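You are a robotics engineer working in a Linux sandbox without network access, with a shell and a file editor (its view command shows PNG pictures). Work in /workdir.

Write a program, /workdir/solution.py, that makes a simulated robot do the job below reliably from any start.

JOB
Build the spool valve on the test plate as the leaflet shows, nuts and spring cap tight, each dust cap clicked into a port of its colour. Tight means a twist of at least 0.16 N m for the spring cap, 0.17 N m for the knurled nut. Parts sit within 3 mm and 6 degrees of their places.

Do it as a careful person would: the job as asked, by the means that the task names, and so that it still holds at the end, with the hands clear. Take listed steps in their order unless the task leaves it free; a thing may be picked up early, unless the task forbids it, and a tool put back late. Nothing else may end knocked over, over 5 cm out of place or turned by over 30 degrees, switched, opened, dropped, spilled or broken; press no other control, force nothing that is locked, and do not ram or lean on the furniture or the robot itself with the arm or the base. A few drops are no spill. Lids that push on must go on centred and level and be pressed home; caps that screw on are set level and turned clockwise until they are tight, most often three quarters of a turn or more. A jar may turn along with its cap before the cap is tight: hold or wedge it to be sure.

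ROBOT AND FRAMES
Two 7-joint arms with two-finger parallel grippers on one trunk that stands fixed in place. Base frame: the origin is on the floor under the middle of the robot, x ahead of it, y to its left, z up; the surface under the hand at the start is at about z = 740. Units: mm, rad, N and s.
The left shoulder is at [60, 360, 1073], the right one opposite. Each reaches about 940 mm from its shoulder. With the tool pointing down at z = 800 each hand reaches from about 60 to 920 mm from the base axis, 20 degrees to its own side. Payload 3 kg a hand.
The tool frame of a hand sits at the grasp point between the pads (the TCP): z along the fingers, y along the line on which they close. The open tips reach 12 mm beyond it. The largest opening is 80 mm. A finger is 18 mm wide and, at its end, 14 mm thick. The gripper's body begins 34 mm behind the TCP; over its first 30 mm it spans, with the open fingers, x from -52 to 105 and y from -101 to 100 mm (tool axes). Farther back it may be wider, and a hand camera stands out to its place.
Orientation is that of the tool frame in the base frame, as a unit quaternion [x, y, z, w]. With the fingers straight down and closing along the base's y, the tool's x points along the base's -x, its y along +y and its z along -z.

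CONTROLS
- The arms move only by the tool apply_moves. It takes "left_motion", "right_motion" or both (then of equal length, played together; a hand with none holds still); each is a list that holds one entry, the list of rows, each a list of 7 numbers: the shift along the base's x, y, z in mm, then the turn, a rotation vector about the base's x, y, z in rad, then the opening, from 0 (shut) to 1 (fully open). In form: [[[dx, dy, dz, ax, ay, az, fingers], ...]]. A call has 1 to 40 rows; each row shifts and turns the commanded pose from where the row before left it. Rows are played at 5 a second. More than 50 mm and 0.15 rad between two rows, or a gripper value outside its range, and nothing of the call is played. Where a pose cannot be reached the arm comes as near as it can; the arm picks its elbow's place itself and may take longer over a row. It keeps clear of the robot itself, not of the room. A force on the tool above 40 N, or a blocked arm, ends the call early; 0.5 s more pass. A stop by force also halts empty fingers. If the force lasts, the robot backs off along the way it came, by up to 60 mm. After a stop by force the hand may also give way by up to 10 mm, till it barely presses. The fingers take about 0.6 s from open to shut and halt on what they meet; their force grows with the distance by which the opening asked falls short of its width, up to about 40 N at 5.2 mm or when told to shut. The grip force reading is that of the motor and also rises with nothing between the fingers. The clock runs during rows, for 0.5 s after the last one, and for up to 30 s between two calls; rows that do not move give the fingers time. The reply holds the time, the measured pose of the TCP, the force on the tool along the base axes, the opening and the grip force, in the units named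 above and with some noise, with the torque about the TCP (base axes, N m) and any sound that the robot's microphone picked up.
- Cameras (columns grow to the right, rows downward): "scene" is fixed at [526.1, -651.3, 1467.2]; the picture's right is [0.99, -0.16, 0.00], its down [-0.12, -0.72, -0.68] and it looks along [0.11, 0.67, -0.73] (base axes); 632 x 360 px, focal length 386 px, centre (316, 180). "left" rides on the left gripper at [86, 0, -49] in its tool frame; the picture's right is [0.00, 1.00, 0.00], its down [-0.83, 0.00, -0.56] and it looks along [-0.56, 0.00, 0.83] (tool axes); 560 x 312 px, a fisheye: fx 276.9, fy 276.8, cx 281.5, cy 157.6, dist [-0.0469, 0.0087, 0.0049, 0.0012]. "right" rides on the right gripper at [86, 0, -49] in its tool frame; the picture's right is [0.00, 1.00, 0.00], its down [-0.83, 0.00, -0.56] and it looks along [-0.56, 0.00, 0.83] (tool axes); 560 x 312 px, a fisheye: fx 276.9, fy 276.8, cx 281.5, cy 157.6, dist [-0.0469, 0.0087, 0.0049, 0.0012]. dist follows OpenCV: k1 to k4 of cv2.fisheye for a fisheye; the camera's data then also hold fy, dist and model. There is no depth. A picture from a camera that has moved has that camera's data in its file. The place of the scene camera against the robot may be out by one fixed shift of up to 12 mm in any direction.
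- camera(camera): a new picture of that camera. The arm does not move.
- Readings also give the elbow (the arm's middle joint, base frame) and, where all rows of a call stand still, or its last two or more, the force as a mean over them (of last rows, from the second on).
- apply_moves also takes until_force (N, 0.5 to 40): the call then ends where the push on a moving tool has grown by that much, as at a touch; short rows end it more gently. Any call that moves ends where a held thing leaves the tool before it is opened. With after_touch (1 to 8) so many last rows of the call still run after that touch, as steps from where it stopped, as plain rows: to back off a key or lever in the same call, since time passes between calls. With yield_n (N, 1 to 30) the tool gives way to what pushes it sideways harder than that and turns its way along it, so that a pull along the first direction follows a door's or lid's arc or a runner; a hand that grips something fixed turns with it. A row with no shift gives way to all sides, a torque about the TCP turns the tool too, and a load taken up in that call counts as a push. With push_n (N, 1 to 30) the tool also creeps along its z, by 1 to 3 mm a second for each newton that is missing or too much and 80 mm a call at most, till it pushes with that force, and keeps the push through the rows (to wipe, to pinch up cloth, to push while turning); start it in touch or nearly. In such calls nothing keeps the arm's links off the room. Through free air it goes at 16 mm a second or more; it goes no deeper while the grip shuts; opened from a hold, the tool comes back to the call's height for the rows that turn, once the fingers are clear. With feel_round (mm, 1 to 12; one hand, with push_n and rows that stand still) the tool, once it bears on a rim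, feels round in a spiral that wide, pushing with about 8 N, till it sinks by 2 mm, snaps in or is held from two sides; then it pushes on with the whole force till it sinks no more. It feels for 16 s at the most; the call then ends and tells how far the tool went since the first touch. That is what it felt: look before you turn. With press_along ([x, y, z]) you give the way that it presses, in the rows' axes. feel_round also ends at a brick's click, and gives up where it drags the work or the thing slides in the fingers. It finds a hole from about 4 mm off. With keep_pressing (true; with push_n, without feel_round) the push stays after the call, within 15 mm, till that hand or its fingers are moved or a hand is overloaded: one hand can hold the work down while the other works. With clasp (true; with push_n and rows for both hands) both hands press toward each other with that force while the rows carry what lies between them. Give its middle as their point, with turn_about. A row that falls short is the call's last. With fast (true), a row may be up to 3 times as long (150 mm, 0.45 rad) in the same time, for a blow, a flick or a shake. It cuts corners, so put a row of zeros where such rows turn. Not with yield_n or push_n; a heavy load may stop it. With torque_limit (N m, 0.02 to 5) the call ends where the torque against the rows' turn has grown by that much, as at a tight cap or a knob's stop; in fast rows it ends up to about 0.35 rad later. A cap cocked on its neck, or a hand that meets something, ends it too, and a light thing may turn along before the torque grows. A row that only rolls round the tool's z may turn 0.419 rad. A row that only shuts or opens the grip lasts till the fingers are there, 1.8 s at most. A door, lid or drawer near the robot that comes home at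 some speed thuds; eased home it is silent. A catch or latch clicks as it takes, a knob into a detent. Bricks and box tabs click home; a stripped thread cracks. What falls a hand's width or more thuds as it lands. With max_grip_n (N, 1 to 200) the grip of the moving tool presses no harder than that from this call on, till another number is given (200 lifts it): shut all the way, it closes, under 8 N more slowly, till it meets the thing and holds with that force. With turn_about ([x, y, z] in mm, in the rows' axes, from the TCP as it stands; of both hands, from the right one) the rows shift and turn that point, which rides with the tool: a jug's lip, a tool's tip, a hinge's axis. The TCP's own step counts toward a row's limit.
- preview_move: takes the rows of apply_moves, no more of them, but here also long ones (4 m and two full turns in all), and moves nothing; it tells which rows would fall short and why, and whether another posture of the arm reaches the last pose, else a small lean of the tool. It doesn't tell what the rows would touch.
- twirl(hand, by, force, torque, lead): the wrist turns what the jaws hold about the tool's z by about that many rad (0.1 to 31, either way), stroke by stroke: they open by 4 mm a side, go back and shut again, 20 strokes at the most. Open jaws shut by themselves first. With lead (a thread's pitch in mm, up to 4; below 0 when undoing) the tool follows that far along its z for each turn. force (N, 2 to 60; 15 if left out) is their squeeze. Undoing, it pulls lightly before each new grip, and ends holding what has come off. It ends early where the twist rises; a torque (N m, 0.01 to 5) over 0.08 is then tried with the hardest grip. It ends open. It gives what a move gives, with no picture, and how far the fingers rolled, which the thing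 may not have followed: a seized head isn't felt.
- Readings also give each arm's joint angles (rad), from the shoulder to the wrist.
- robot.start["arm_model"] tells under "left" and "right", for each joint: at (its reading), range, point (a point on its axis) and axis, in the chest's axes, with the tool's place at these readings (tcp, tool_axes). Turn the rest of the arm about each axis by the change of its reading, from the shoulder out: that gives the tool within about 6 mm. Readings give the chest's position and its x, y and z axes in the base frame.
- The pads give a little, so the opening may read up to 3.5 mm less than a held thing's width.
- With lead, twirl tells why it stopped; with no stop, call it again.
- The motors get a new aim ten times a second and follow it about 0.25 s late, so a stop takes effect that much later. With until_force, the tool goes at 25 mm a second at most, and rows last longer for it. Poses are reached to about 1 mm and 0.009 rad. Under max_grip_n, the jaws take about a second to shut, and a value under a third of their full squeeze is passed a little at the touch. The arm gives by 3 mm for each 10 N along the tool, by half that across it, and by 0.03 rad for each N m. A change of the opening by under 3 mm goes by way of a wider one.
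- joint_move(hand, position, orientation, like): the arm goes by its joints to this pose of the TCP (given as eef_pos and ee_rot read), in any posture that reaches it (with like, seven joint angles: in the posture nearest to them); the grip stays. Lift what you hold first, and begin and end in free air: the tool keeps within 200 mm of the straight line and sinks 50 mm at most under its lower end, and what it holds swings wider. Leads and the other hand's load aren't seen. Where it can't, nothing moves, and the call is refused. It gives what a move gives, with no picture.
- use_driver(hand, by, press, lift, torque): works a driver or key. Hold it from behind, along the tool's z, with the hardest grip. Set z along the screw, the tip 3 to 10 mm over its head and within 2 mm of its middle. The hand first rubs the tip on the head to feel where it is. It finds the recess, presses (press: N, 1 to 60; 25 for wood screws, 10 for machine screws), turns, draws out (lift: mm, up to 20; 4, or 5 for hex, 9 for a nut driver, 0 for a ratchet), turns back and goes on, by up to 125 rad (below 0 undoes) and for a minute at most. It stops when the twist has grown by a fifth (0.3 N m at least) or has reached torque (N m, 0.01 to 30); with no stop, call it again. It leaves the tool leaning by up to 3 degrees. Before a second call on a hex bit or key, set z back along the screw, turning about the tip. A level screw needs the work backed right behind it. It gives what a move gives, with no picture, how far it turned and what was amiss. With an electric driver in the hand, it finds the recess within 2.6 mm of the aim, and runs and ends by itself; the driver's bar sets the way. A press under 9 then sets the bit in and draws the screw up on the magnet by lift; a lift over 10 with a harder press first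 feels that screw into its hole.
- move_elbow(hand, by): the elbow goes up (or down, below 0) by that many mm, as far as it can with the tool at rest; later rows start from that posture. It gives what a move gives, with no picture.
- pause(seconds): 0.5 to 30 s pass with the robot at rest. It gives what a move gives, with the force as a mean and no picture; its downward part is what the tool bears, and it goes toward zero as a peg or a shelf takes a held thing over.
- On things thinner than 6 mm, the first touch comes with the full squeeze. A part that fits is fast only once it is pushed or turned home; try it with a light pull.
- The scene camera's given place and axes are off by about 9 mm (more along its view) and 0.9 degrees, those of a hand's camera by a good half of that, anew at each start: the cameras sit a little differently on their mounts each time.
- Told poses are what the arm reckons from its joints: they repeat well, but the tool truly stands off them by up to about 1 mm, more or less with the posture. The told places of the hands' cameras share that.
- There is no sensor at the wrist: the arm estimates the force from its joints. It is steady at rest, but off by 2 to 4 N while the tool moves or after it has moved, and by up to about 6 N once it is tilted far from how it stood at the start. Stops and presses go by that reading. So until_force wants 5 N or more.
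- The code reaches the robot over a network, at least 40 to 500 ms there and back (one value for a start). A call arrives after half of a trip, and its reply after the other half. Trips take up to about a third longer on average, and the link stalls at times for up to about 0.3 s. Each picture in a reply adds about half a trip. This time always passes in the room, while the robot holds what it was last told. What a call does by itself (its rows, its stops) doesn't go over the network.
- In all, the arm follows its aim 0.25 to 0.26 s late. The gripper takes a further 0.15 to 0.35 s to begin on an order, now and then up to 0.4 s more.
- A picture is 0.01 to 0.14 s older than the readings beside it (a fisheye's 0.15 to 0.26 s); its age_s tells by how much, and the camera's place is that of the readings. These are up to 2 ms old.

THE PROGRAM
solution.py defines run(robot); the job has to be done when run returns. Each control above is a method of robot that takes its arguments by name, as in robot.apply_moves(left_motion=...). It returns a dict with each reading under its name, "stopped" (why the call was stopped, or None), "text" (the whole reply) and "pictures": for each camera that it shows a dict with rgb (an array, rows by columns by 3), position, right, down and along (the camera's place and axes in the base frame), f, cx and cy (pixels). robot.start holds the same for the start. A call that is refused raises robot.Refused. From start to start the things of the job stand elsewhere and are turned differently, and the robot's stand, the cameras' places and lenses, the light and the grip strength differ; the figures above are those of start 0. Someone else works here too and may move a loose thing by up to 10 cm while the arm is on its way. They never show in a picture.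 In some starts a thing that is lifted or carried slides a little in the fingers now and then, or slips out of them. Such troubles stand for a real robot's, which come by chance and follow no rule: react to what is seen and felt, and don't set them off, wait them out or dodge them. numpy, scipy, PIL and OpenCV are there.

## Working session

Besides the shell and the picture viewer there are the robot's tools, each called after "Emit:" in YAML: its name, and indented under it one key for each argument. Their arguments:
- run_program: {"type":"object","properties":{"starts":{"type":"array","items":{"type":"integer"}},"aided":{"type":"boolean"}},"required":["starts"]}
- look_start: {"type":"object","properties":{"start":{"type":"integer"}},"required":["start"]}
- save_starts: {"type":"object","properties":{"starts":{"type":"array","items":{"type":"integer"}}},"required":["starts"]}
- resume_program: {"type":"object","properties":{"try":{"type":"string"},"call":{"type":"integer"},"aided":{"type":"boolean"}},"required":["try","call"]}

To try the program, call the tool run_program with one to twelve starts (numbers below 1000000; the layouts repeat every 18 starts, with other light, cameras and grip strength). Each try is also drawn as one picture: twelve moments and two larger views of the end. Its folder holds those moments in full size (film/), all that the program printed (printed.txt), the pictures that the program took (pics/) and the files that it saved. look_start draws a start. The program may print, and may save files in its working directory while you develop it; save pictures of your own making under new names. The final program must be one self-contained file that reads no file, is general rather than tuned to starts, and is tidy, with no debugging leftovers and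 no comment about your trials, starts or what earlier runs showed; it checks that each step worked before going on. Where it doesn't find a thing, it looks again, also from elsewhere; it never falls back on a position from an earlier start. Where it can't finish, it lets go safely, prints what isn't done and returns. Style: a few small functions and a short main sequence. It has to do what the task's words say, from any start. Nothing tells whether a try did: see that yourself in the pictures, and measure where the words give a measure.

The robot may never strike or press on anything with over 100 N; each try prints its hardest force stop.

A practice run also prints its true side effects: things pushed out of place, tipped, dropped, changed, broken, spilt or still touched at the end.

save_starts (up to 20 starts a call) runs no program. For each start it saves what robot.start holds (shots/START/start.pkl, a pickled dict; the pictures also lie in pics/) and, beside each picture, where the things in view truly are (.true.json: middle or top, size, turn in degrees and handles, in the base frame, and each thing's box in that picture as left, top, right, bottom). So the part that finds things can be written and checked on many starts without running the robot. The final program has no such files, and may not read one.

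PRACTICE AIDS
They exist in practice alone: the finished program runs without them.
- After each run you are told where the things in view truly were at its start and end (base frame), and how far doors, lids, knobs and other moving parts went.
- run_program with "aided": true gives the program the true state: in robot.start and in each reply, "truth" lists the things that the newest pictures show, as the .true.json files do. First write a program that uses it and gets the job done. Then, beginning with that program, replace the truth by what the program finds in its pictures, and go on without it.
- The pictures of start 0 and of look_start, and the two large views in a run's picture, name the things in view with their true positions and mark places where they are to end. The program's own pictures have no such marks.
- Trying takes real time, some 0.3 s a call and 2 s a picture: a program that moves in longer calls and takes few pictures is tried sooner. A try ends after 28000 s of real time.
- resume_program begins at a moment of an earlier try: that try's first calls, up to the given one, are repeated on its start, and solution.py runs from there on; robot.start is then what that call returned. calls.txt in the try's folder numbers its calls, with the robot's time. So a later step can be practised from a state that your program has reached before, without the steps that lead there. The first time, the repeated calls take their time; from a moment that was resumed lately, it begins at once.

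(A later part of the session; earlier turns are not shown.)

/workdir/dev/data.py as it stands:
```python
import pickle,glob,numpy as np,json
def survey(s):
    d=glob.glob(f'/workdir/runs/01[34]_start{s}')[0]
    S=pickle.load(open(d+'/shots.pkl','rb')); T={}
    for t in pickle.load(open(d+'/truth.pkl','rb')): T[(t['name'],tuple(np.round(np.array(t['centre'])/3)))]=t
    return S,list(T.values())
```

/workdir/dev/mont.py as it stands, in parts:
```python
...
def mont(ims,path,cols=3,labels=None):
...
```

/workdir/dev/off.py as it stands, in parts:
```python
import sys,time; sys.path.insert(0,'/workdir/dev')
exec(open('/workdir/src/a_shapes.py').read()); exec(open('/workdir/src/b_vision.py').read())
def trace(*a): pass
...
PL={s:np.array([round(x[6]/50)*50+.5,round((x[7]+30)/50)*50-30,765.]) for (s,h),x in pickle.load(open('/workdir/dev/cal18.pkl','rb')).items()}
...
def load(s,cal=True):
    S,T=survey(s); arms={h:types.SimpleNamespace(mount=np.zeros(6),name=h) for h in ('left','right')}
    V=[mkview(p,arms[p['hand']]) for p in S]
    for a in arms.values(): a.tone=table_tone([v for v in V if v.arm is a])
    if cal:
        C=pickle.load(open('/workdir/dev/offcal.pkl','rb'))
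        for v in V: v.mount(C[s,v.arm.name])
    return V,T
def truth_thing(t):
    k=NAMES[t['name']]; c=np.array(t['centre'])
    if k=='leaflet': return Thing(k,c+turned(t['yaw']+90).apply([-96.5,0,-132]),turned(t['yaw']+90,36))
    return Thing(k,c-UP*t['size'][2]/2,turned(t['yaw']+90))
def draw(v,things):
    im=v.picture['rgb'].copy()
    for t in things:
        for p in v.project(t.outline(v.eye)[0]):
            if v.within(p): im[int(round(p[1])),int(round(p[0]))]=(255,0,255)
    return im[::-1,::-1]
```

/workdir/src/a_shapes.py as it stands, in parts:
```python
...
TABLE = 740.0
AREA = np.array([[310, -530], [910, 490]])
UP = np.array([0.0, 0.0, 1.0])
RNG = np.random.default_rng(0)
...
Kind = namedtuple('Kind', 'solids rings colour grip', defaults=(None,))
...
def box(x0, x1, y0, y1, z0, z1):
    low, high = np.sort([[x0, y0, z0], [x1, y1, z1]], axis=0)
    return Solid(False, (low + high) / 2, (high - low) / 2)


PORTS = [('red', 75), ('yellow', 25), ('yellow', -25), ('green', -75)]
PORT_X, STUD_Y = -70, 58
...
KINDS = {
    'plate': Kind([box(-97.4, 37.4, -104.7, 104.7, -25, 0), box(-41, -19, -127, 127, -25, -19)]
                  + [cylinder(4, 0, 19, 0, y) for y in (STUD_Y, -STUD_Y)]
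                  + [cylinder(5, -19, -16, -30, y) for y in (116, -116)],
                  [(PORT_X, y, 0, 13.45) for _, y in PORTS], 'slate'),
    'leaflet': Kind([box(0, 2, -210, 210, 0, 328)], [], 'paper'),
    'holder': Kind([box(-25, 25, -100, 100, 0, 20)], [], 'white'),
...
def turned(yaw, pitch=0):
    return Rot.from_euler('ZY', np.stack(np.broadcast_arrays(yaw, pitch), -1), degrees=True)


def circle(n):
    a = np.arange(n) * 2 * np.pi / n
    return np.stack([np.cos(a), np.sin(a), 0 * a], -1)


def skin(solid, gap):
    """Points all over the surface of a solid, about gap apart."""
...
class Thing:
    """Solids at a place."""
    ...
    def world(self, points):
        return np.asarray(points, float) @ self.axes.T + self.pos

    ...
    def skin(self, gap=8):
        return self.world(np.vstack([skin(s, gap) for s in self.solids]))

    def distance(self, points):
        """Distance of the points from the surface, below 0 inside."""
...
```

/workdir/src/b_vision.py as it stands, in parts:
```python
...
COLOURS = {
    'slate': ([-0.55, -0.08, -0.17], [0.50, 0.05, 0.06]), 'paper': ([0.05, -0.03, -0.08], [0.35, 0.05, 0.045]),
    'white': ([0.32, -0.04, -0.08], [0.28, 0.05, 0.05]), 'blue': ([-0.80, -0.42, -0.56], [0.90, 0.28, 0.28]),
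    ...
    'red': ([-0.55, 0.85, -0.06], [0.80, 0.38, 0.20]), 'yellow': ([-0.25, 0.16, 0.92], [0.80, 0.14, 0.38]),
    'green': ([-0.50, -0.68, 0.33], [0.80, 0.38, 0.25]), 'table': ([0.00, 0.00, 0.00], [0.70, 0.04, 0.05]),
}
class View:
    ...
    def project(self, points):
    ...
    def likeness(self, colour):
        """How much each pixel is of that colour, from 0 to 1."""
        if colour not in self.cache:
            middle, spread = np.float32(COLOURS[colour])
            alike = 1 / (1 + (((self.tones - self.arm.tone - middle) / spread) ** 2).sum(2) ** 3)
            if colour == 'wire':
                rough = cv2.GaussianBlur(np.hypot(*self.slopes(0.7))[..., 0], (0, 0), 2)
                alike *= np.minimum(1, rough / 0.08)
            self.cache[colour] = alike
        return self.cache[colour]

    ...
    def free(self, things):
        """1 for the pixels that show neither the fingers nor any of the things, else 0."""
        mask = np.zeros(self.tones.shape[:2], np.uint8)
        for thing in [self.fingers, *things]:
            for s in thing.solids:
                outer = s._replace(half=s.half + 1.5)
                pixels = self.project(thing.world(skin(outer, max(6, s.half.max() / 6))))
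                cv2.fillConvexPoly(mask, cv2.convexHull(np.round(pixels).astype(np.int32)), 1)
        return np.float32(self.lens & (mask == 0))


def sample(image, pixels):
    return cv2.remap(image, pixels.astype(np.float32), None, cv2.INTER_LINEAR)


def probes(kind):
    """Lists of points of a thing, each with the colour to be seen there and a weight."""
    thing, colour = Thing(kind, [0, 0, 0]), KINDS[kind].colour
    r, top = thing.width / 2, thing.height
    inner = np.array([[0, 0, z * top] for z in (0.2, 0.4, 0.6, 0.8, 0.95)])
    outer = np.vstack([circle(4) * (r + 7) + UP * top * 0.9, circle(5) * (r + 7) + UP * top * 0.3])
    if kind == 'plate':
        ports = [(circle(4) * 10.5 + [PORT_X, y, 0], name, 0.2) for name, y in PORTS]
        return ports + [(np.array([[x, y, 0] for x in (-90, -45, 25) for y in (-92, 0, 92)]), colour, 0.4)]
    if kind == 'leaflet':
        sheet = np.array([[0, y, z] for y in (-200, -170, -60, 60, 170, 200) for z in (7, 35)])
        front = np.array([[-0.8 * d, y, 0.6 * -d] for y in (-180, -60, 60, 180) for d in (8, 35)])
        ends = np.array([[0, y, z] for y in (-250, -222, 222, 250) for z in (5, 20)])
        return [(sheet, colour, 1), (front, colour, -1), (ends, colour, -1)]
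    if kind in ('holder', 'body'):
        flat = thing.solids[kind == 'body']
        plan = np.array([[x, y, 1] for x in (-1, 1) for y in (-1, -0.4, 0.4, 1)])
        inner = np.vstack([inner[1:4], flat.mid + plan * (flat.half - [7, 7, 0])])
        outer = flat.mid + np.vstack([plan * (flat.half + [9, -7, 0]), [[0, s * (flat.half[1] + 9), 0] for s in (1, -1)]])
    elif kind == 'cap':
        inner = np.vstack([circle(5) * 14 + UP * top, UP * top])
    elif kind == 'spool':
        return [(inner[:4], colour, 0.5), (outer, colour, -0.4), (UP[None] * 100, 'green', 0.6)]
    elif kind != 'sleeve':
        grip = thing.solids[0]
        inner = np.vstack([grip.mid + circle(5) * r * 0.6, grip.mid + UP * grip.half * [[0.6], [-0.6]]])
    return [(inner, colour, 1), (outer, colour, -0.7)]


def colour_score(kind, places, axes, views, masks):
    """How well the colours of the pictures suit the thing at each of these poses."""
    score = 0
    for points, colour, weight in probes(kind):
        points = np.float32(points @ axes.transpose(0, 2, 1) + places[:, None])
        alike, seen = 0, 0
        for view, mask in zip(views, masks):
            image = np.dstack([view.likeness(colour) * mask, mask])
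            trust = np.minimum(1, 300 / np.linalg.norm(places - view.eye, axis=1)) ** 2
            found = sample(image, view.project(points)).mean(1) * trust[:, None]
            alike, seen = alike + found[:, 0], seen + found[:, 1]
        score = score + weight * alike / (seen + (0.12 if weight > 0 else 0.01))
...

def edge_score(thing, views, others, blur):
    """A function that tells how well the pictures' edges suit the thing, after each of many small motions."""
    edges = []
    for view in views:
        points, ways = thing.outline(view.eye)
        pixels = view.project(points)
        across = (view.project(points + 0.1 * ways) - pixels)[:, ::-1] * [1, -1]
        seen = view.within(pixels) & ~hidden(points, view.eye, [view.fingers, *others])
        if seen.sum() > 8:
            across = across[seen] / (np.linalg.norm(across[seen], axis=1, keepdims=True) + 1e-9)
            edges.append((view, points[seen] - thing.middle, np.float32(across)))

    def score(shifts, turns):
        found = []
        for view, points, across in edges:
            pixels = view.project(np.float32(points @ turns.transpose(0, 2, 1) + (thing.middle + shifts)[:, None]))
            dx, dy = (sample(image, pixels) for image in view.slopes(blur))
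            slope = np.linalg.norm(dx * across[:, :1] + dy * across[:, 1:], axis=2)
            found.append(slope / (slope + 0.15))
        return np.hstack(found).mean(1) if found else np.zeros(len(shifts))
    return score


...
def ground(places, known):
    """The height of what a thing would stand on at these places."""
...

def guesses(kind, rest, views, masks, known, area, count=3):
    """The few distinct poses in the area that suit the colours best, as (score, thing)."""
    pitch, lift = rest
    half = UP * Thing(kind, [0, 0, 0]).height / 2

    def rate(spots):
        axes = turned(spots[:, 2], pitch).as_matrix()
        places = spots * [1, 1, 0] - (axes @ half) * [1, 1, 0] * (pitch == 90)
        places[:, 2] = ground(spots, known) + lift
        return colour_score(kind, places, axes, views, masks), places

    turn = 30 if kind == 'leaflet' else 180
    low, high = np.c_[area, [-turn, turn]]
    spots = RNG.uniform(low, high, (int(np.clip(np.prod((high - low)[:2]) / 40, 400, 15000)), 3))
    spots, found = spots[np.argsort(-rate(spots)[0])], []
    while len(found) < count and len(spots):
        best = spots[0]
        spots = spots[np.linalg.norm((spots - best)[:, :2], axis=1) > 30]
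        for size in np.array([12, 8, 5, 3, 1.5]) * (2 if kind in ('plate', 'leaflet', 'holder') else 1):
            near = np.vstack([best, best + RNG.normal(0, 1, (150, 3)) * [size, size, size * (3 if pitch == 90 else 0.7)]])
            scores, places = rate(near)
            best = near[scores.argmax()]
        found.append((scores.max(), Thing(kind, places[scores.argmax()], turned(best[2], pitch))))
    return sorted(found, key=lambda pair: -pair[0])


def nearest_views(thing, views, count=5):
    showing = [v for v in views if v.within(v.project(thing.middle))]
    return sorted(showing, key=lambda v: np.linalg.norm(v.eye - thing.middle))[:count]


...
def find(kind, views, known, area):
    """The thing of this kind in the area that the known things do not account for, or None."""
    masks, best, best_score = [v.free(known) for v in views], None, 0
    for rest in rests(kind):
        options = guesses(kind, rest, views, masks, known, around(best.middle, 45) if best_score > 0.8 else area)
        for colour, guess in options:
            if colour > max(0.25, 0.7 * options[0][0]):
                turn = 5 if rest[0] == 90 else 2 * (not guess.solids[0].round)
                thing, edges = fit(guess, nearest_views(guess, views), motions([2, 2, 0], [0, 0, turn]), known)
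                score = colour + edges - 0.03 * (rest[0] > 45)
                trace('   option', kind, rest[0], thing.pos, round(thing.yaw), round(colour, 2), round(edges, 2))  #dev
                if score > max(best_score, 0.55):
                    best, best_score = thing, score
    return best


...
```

View /workdir/pics/m0.png

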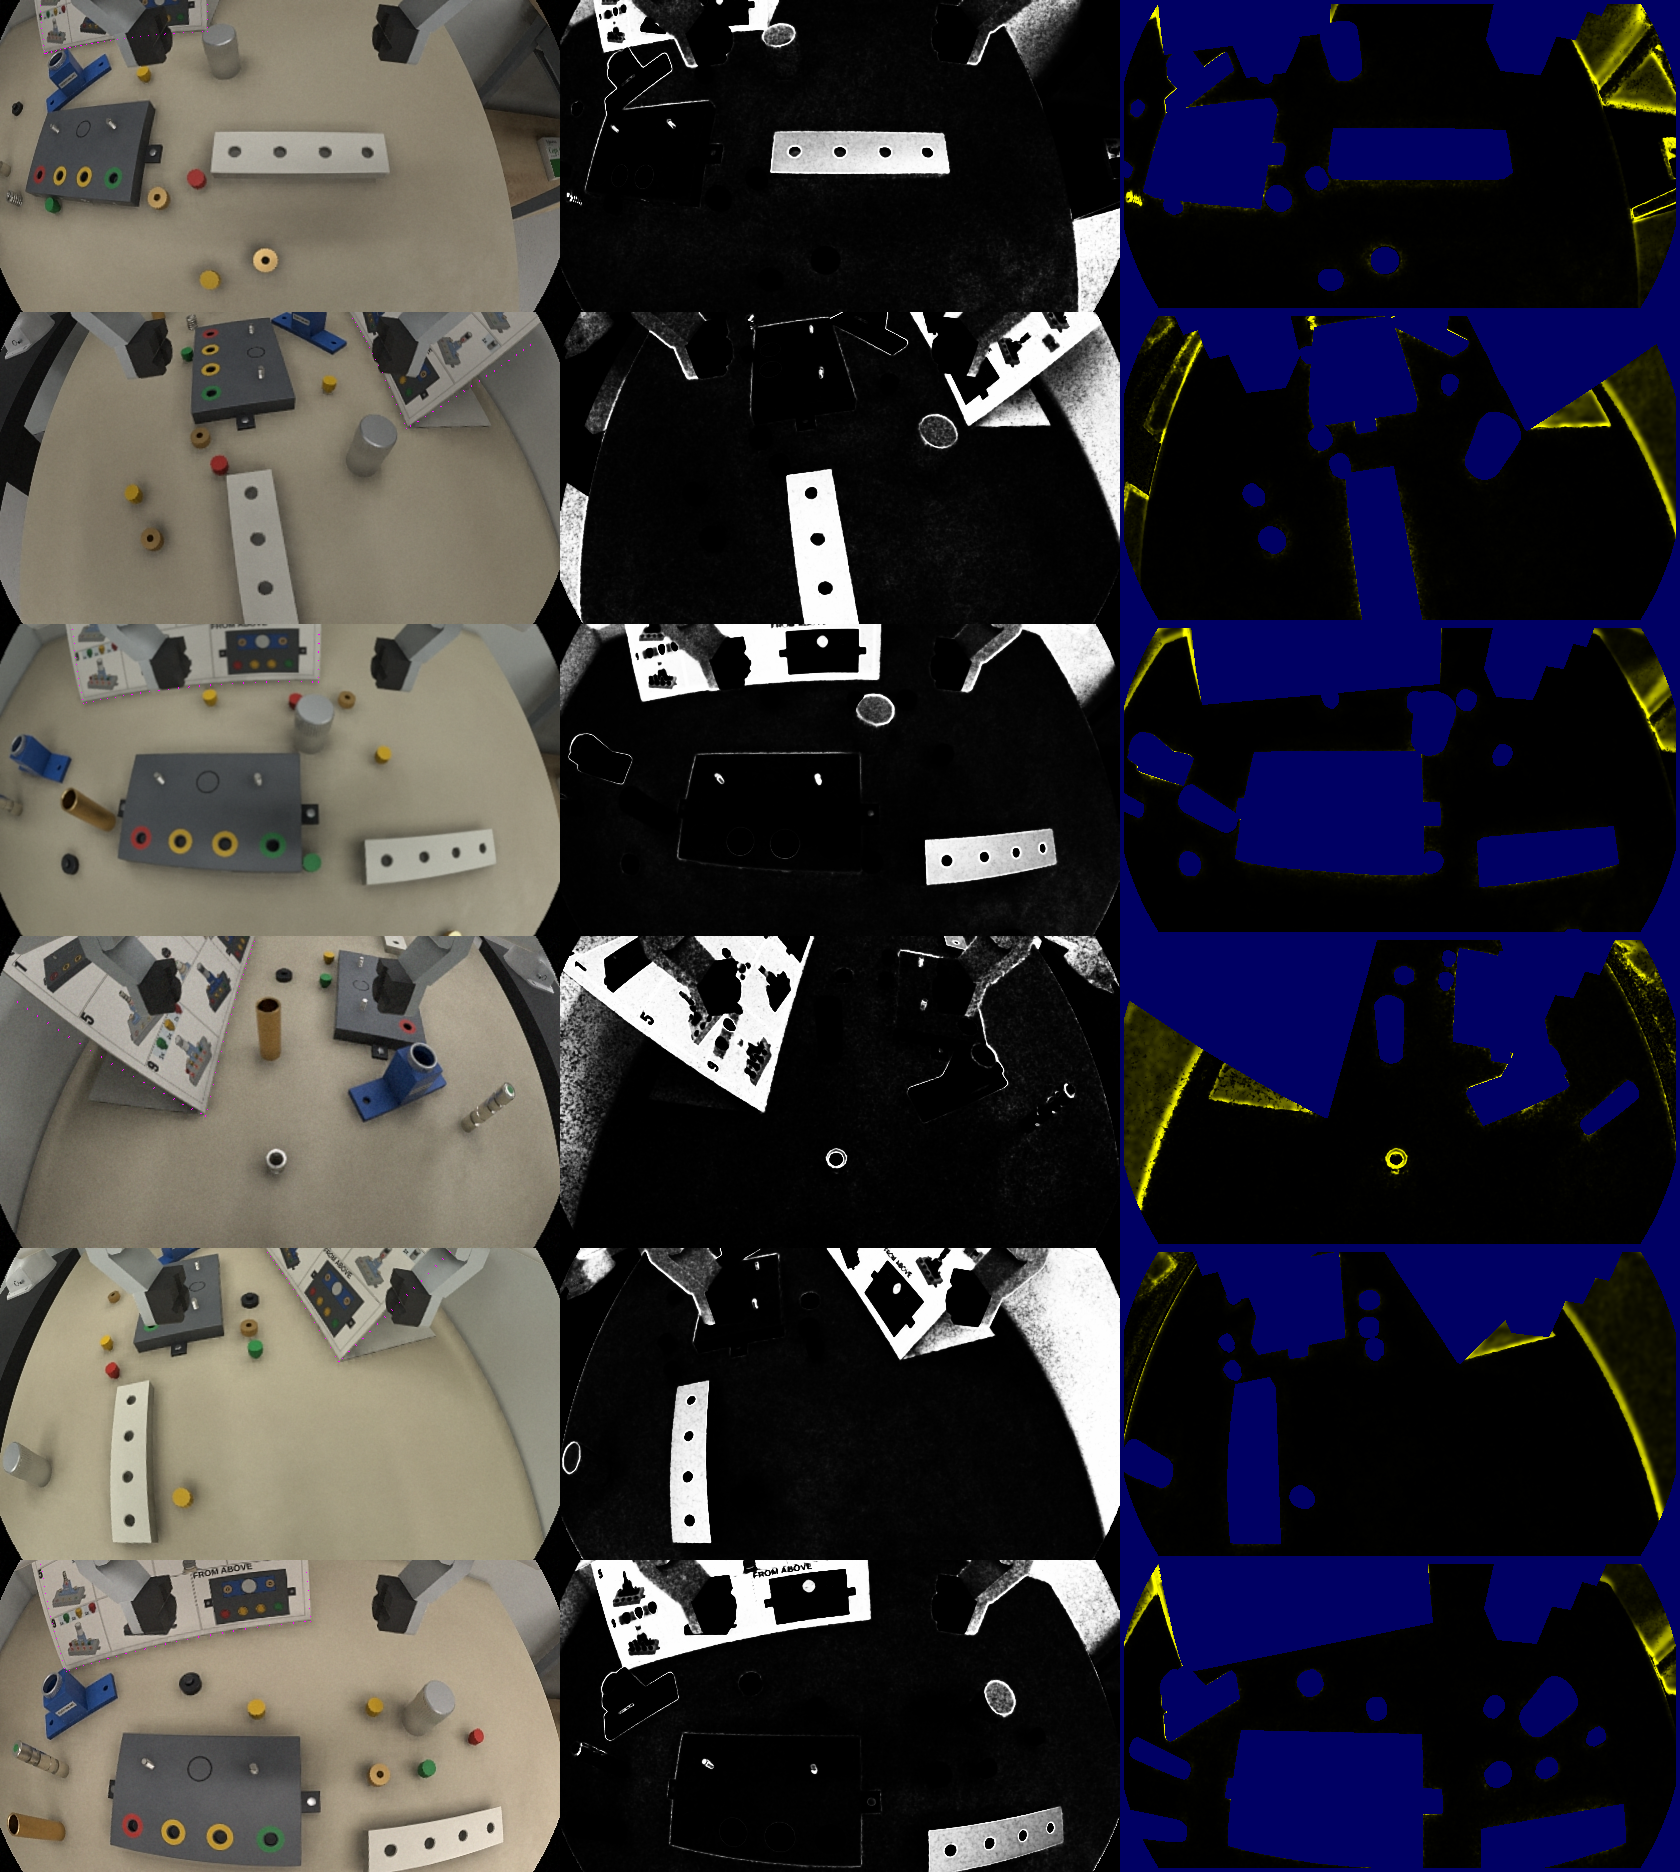

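```bash
cd /workdir; python3 - <<'EOF'
s=open('src/a_shapes.py').read()
s=s.replace("Kind([box(0, 2, -210, 210, 0, 328)], [], 'paper')","Kind([box(0, 150, -210, 210, 0, 328)], [], 'table')")
open('src/a_shapes.py','w').write(s)
s=open('src/b_vision.py').read()
a=s.index("            for s in thing.solids:\n                outer"); b=s.index("        return np.float32(self.lens")
s=s[:a]+"""            for s in thing.solids:
                cuts = int(s.half[1] // 30) + 1
                slab = skin(s._replace(half=s.half / [1, cuts, 1] + 1.5), max(6, s.half.max() / 6))
                for y in (2 * np.arange(cuts) + 1 - cuts) * s.half[1] / cuts:
                    pixels = self.project(np.maximum(thing.world(slab + [0, y, 0]), [-np.inf, -np.inf, TABLE]))
                    cv2.fillConvexPoly(mask, cv2.convexHull(np.round(pixels).astype(np.int32)), 1)
"""+s[b:]
a=s.index("def probes"); b=s.index("def edge_score")
s=s[:a]+'''def probes(kind):
    """Groups of points in and round a thing, each with a colour and how much it speaks for the thing there."""
    thing, colour = Thing(kind, [0, 0, 0]), KINDS[kind].colour
    r, top, main = thing.width / 2, thing.height, thing.solids[0]
    axis = np.outer([0.2, 0.4, 0.6, 0.8], UP * top)
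    inner = np.vstack([main.mid + circle(5) * r * 0.6, main.mid + UP * main.half * [[0.6], [-0.6]]])
    outer = np.vstack([circle(4) * (r + 7) + UP * top * 0.9, circle(5) * (r + 7) + UP * top * 0.3])
    if kind == 'plate':
        ports = [(circle(4) * 10.5 + [PORT_X, y, 0], name, 0.2) for name, y in PORTS]
        return ports + [(np.array([[x, y, 0] for x in (-90, -45, 25) for y in (-92, 0, 92)]), colour, 0.4)]
    if kind == 'leaflet':
        sheet = np.array([[0, y, z] for y in (-206, -195, -170, 170, 195, 206) for z in (4, 15, 45)])
        front = np.array([[-0.8 * d, y, -0.6 * d] for y in (-190, 0, 190) for d in (5, 15, 45)])
        ends = np.array([[0, y, z] for y in (-250, -225, -214, 214, 225, 250) for z in (5, 20)])
        return [(sheet, colour, -1.2), (front, colour, 0.6), (ends, colour, 0.7)]
    if kind in ('holder', 'body'):
        flat = thing.solids[kind == 'body']
        sides = np.array([[x, y, 1] for x in (-1, 1) for y in (-1, -0.75, 0, 0.75, 1)])
        ends = [flat.half * [0, y, 1] + [0, y * d, 0] for y in (-1, 1) for d in (4, 12, 25)]
        inner = np.vstack([axis[1:], flat.mid + sides * (flat.half - [6, 4, 0])])
        outer = flat.mid + np.vstack([sides * (flat.half + [8, -7, 0]), ends])
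    elif kind == 'cap':
        inner = np.vstack([circle(5) * 14, [0, 0, 0]]) + UP * top
    elif kind == 'sleeve':
        inner = axis
    elif kind == 'spool':
        return [(axis, colour, 0.5), (outer, colour, -0.4), (UP[None] * 100, 'green', 0.6)]
    groups = [(inner, colour, 1), (outer, colour, -0.7)]
    if kind in ('cap', 'spring'):
        groups += [(circle(8) * (r + 25) + UP * top / 2, 'other', -0.7)]
    return groups


def colour_score(groups, places, axes, views, masks):
    """How well the colours of the pictures suit the groups of probes at each of these poses."""
    score = 0
    for points, colour, weight in groups:
        points = np.float32(points @ axes.transpose(0, 2, 1) + places[:, None])
        alike, seen = (0, 0.12) if weight > 0 else (0.01, 0.01)
        for view, mask in zip(views, masks):
            pixels, trust = view.project(points), np.minimum(1, 300 / np.linalg.norm(places - view.eye, axis=1)) ** 2
            free = sample(mask, pixels)
            alike = alike + trust * (free * sample(view.likeness(colour), pixels)).mean(1)
            seen = seen + trust * free.mean(1)
        score = score + weight * alike / seen
    return score


'''+s[b:]
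s=s.replace("""        if colour not in self.cache:
            middle""","""        if colour == 'other':
            return 1 - self.likeness('table')
        if colour not in self.cache:
            middle""")
s=s.replace(" 'paper': ([0.05, -0.03, -0.08], [0.35, 0.05, 0.045]),","").replace("[0.70, 0.04, 0.05]","[0.80, 0.04, 0.05]")
a=s.index("def guesses"); b=s.index("def nearest_views")
s=s[:a]+'''def guesses(kind, rest, views, masks, known, area):
    """The few distinct poses in the area that suit the colours best, as (score, thing)."""
    (pitch, lift), groups = rest, probes(kind)
    half = UP * Thing(kind, [0, 0, 0]).height / 2 * (pitch == 90)
    large = kind in ('plate', 'leaflet', 'holder')

    def rate(spots):
        axes = turned(spots[:, 2], pitch).as_matrix()
        places = np.c_[spots[:, :2], ground(spots, known) + lift] - axes @ half
        return colour_score(groups, places, axes, views, masks), places

    turn = 45 if kind == 'leaflet' else 360
    low, high = np.c_[area, [-turn, turn]]
    spots = RNG.uniform(low, high, (int(np.clip(np.prod((high - low)[:2]) / 40, 400, 15000)), 3))
    spots, found = spots[np.argsort(-rate(spots)[0])], []
    while len(found) < (6 if large else 3) and len(spots):
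        best = spots[0]
        spots = spots[np.linalg.norm((spots - best)[:, :2], axis=1) > 30]
        for size in (30, 20, 12, 8, 5, 3, 1.5)[2 * (not large):]:
            steps = RNG.normal(0, size, (150, 3)) * [1, 1, 3 if pitch == 90 else 0.3 if large else 0.8]
            near = np.clip(np.vstack([best, best + steps]), low, high)
            scores, places = rate(near)
            best = near[scores.argmax()]
        found.append((scores.max(), Thing(kind, places[scores.argmax()], turned(best[2], pitch))))
    return sorted(found, key=lambda pair: -pair[0])


'''+s[b:]
s=s.replace("""        for colour, guess in options:
""","""        if kind in ('plate', 'leaflet'):
            trace('   option', kind, rest[0], options[0][1].pos, round(options[0][1].yaw), round(options[0][0], 2), 0)  #dev
            return options[0][1] if options[0][0] > 0.45 else None
        for colour, guess in options:
""")
open('src/b_vision.py','w').write(s)
EOF
OMP_NUM_THREADS=1 python3 dev/o3.py
```

```text
0: leaf36 0.96+0.00 3; spri 0.60+0.42/(90)0.51+0.29 0; 19s
1: leaf36 0.99+0.00 2; spri 0.59+0.43/(0)0.50+0.30 2; 16s
2: leaf36 1.02+0.00 1; spri 0.49+0.38/(0)0.46+0.33 1; 18s
3: leaf36 0.95+0.00 5!!!; spri 0.50+0.42/(0)0.42+0.29 2; 17s
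4: leaf36 0.94+0.00 3; spri 0.68+0.39/(0)0.51+0.34 1; 16s
5: leaf36 1.02+0.00 3; spri 0.58+0.42/(90)0.56+0.36 1; 17s
6: leaf36 0.95+0.00 2; spri 0.70+0.42/(90)0.56+0.30 1; 18s
7: leaf36 1.03+0.00 2; spri 0.62+0.43/(0)0.53+0.32 0; 16s
8: leaf36 1.01+0.00 2; spri 0.65+0.42/(0)0.54+0.42 2; 17s
9: leaf36 1.07+0.00 2; spri 0.64+0.43/(90)0.49+0.30 1; 17s
10: leaf36 0.95+0.00 4; nut 0.54+0.59/(90)0.58+0.46 1; spri 0.67+0.37/(90)0.58+0.29 2; 15s
11: leaf36 1.07+0.00 3; spri 0.66+0.39/(90)0.52+0.25 2; 15s
12: leaf36 1.00+0.00 3; spri 0.54+0.41/(0)0.49+0.35 0; 18s
13: leaf36 0.99+0.00 4; yell 0.81+0.57/(90)0.74+0.63 0; spri 0.57+0.38/(0)0.46+0.36 4; 15s
14: leaf36 1.03+0.00 1; spri 0.65+0.34/(0)0.52+0.36 3; 17s
15: leaf36 0.90+0.00 3; spri 0.60+0.45/(90)0.47+0.30 1; 17s
16: leaf36 1.00+0.00 3; spri 0.70+0.39/(90)0.56+0.30 1; 16s
17: leaf36 1.05+0.00 2; spri 0.67+0.38/(0)0.51+0.33 2; 17s
```

```bash
cd /workdir; cat > dev/o5.py <<'EOF'
exec(open('/workdir/dev/off.py').read())
ims=[]
for s in (2,5,8,14,6,16):
    V,T=load(s); TT=[truth_thing(t) for t in T]; known=[t for t in TT]+[Thing('plate',PL[s])]
    O=[]; trace=lambda *a: O.append(a)
    t=find('spring',V,known,AREA); print(s,[(o[2],o[3].round(),o[5],o[6]) for o in O][:4],PL[s])
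    if t is None: continue
    for v in nearest_views(t,V,3): ims.append(draw(v,[t]))
mont(ims[:9],'pics/m0.png',3)
EOF
python3 dev/o5.py
```

```text
2 [(0, array([634., 229., 740.]), np.float64(0.47), np.float32(0.37)), (0, array([731., 157., 740.]), np.float64(0.45), np.float32(0.32)), (0, array([721., 153., 740.]), np.float64(0.37), np.float32(0.37)), (90, array([623., 217., 750.]), np.float64(0.51), np.float32(0.43))] [650.5 -30.  765. ]
5 [(0, array([437., 262., 740.]), np.float64(0.47), np.float32(0.3)), (0, array([457., 219., 740.]), np.float64(0.39), np.float32(0.51)), (0, array([744., -85., 740.]), np.float64(0.35), np.float32(0.18)), (90, array([422., 253., 750.]), np.float64(0.52), np.float32(0.45))] [700.5 -30.  765. ]
8 [(0, array([767., 395., 740.]), np.float64(0.42), np.float32(0.35)), (0, array([755., 381., 740.]), np.float64(0.38), np.float32(0.36)), (0, array([667., 283., 740.]), np.float64(0.37), np.float32(0.39)), (90, array([865., 357., 750.]), np.float64(0.46), np.float32(0.33))] [700.5 170.  765. ]
14 [(0, array([718.,  92., 740.]), np.float64(0.46), np.float32(0.36)), (0, array([788., 121., 740.]), np.float64(0.44), np.float32(0.35)), (0, array([671., 116., 740.]), np.float64(0.4), np.float32(0.34)), (90, array([707.,  95., 750.]), np.float64(0.37), np.float32(0.3))] [650.5 -80.  765. ]
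6 [(0, array([728., 320., 740.]), np.float64(0.4), np.float32(0.36)), (0, array([742., 272., 740.]), np.float64(0.39), np.float32(0.31)), (0, array([734., 359., 740.]), np.float64(0.37), np.float32(0.35)), (90, array([741., 360., 750.]), np.float64(0.45), np.float32(0.44))] [700.5 -30.  765. ]
16 [(0, array([696., 404., 740.]), np.float64(0.55), np.float32(0.4)), (0, array([622., 370., 740.]), np.float64(0.5), np.float32(0.3)), (90, array([695., 415., 750.]), np.float64(0.65), np.float32(0.48)), (90, array([728., 391., 750.]), np.float64(0.53), np.float32(0.28))] [700.5 -30.  765. ]
```

View /workdir/pics/m0.png

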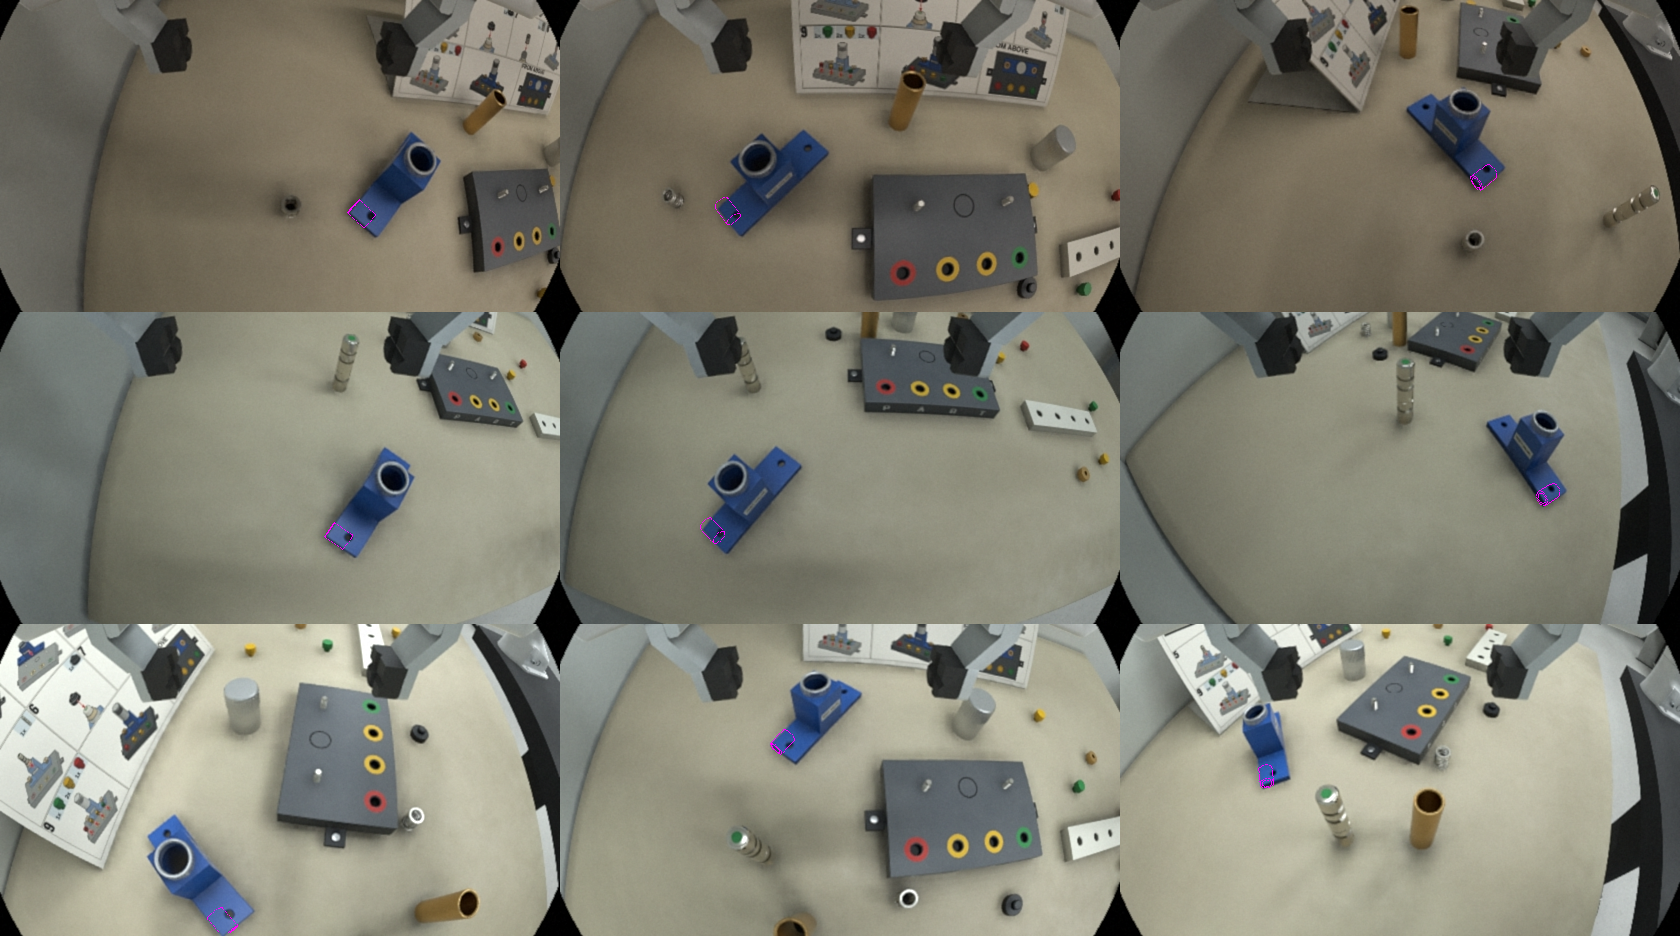

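```bash
cd /workdir; python3 - <<'EOF'
s=open('src/b_vision.py').read()
s=s.replace("return np.float32(self.lens & (mask == 0))","return np.float32(self.lens & (cv2.dilate(mask, np.ones((5, 5))) == 0))")
s=s.replace("""        return colour_score(groups, places, axes, views, masks), places
""","""        room = np.min([t.distance(places + axes @ middle) for t in known] + [np.full(len(spots), 99)], axis=0)
        return colour_score(groups, places, axes, views, masks) - (room < 5), places
""")
s=s.replace("""    half = UP * Thing(kind, [0, 0, 0]).height / 2 * (pitch == 90)
""","""    middle = Thing(kind, [0, 0, 0]).middle
""").replace("- axes @ half","- axes @ middle * (pitch == 90)")
open('src/b_vision.py','w').write(s)
EOF
OMP_NUM_THREADS=1 python3 dev/o3.py;  python3 dev/o5.py
```

```text
0: leaf36 0.96+0.00 3; spri 0.60+0.42/(90)0.54+0.31 0; 17s
1: leaf36 1.00+0.00 2; spri 0.58+0.43/(90)0.45+0.29 2; 15s
2: leaf36 1.01+0.00 1; spri 0.48+0.38/(90)0.48+0.30 1; 16s
3: leaf36 0.95+0.00 5!!!; spri 0.49+0.42/(90)0.41+0.30 2; 17s
4: leaf36 0.95+0.00 3; spri 0.68+0.39/(90)0.53+0.27 2; 15s
5: leaf36 1.02+0.00 4; spri 0.60+0.42/(90)0.55+0.36 1; 15s
6: leaf36 0.99+0.00/(36)0.99+0.00 237!!!; body NONE!!!; yellow NONE!!!; spri 0.69+0.42/(90)0.57+0.30 1; 11s
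7: leaf36 1.03+0.00 2; spri 0.63+0.43/(90)0.49+0.30 0; 14s
8: leaf36 1.01+0.00 2; spri 0.69+0.43/(90)0.49+0.39 0; 12s
9: leaf36 1.07+0.00 1; nut 0.76+0.55/(180)0.80+0.43 1; spri 0.64+0.43/(90)0.50+0.29 1; 12s
10: leaf36 0.97+0.00 4; spri 0.68+0.37/(90)0.59+0.27 2; 12s
11: leaf36 1.06+0.00 4; spri 0.67+0.39/(90)0.49+0.29 2; 13s
12: leaf36 0.99+0.00 2; yell 0.77+0.68/(90)0.78+0.59 1; spri 0.54+0.41/(90)0.49+0.30 0; 12s
13: leaf36 1.00+0.00 5; yell90 0.77+0.62/(0)0.80+0.57 0; spri 0.57+0.39/(90)0.45+0.28 4; 12s
14: leaf36 1.03+0.00 1; spri 0.62+0.37/(90)0.52+0.27 1; 12s
15: leaf36 0.89+0.00 4; spri 0.57+0.45/(90)0.48+0.31 1; 13s
16: leaf36 1.00+0.00 2; spri 0.70+0.40/(90)0.57+0.30 1; 14s
17: leaf36 1.05+0.00 2; spri 0.67+0.39/(90)0.57+0.28 1; 13s
2 [(90, array([606.,  70., 750.]), np.float64(0.28), np.float32(0.45))] [650.5 -30.  765. ]
5 [] [700.5 -30.  765. ]
8 [] [700.5 170.  765. ]
14 [] [650.5 -80.  765. ]
6 [] [700.5 -30.  765. ]
16 [] [700.5 -30.  765. ]
```

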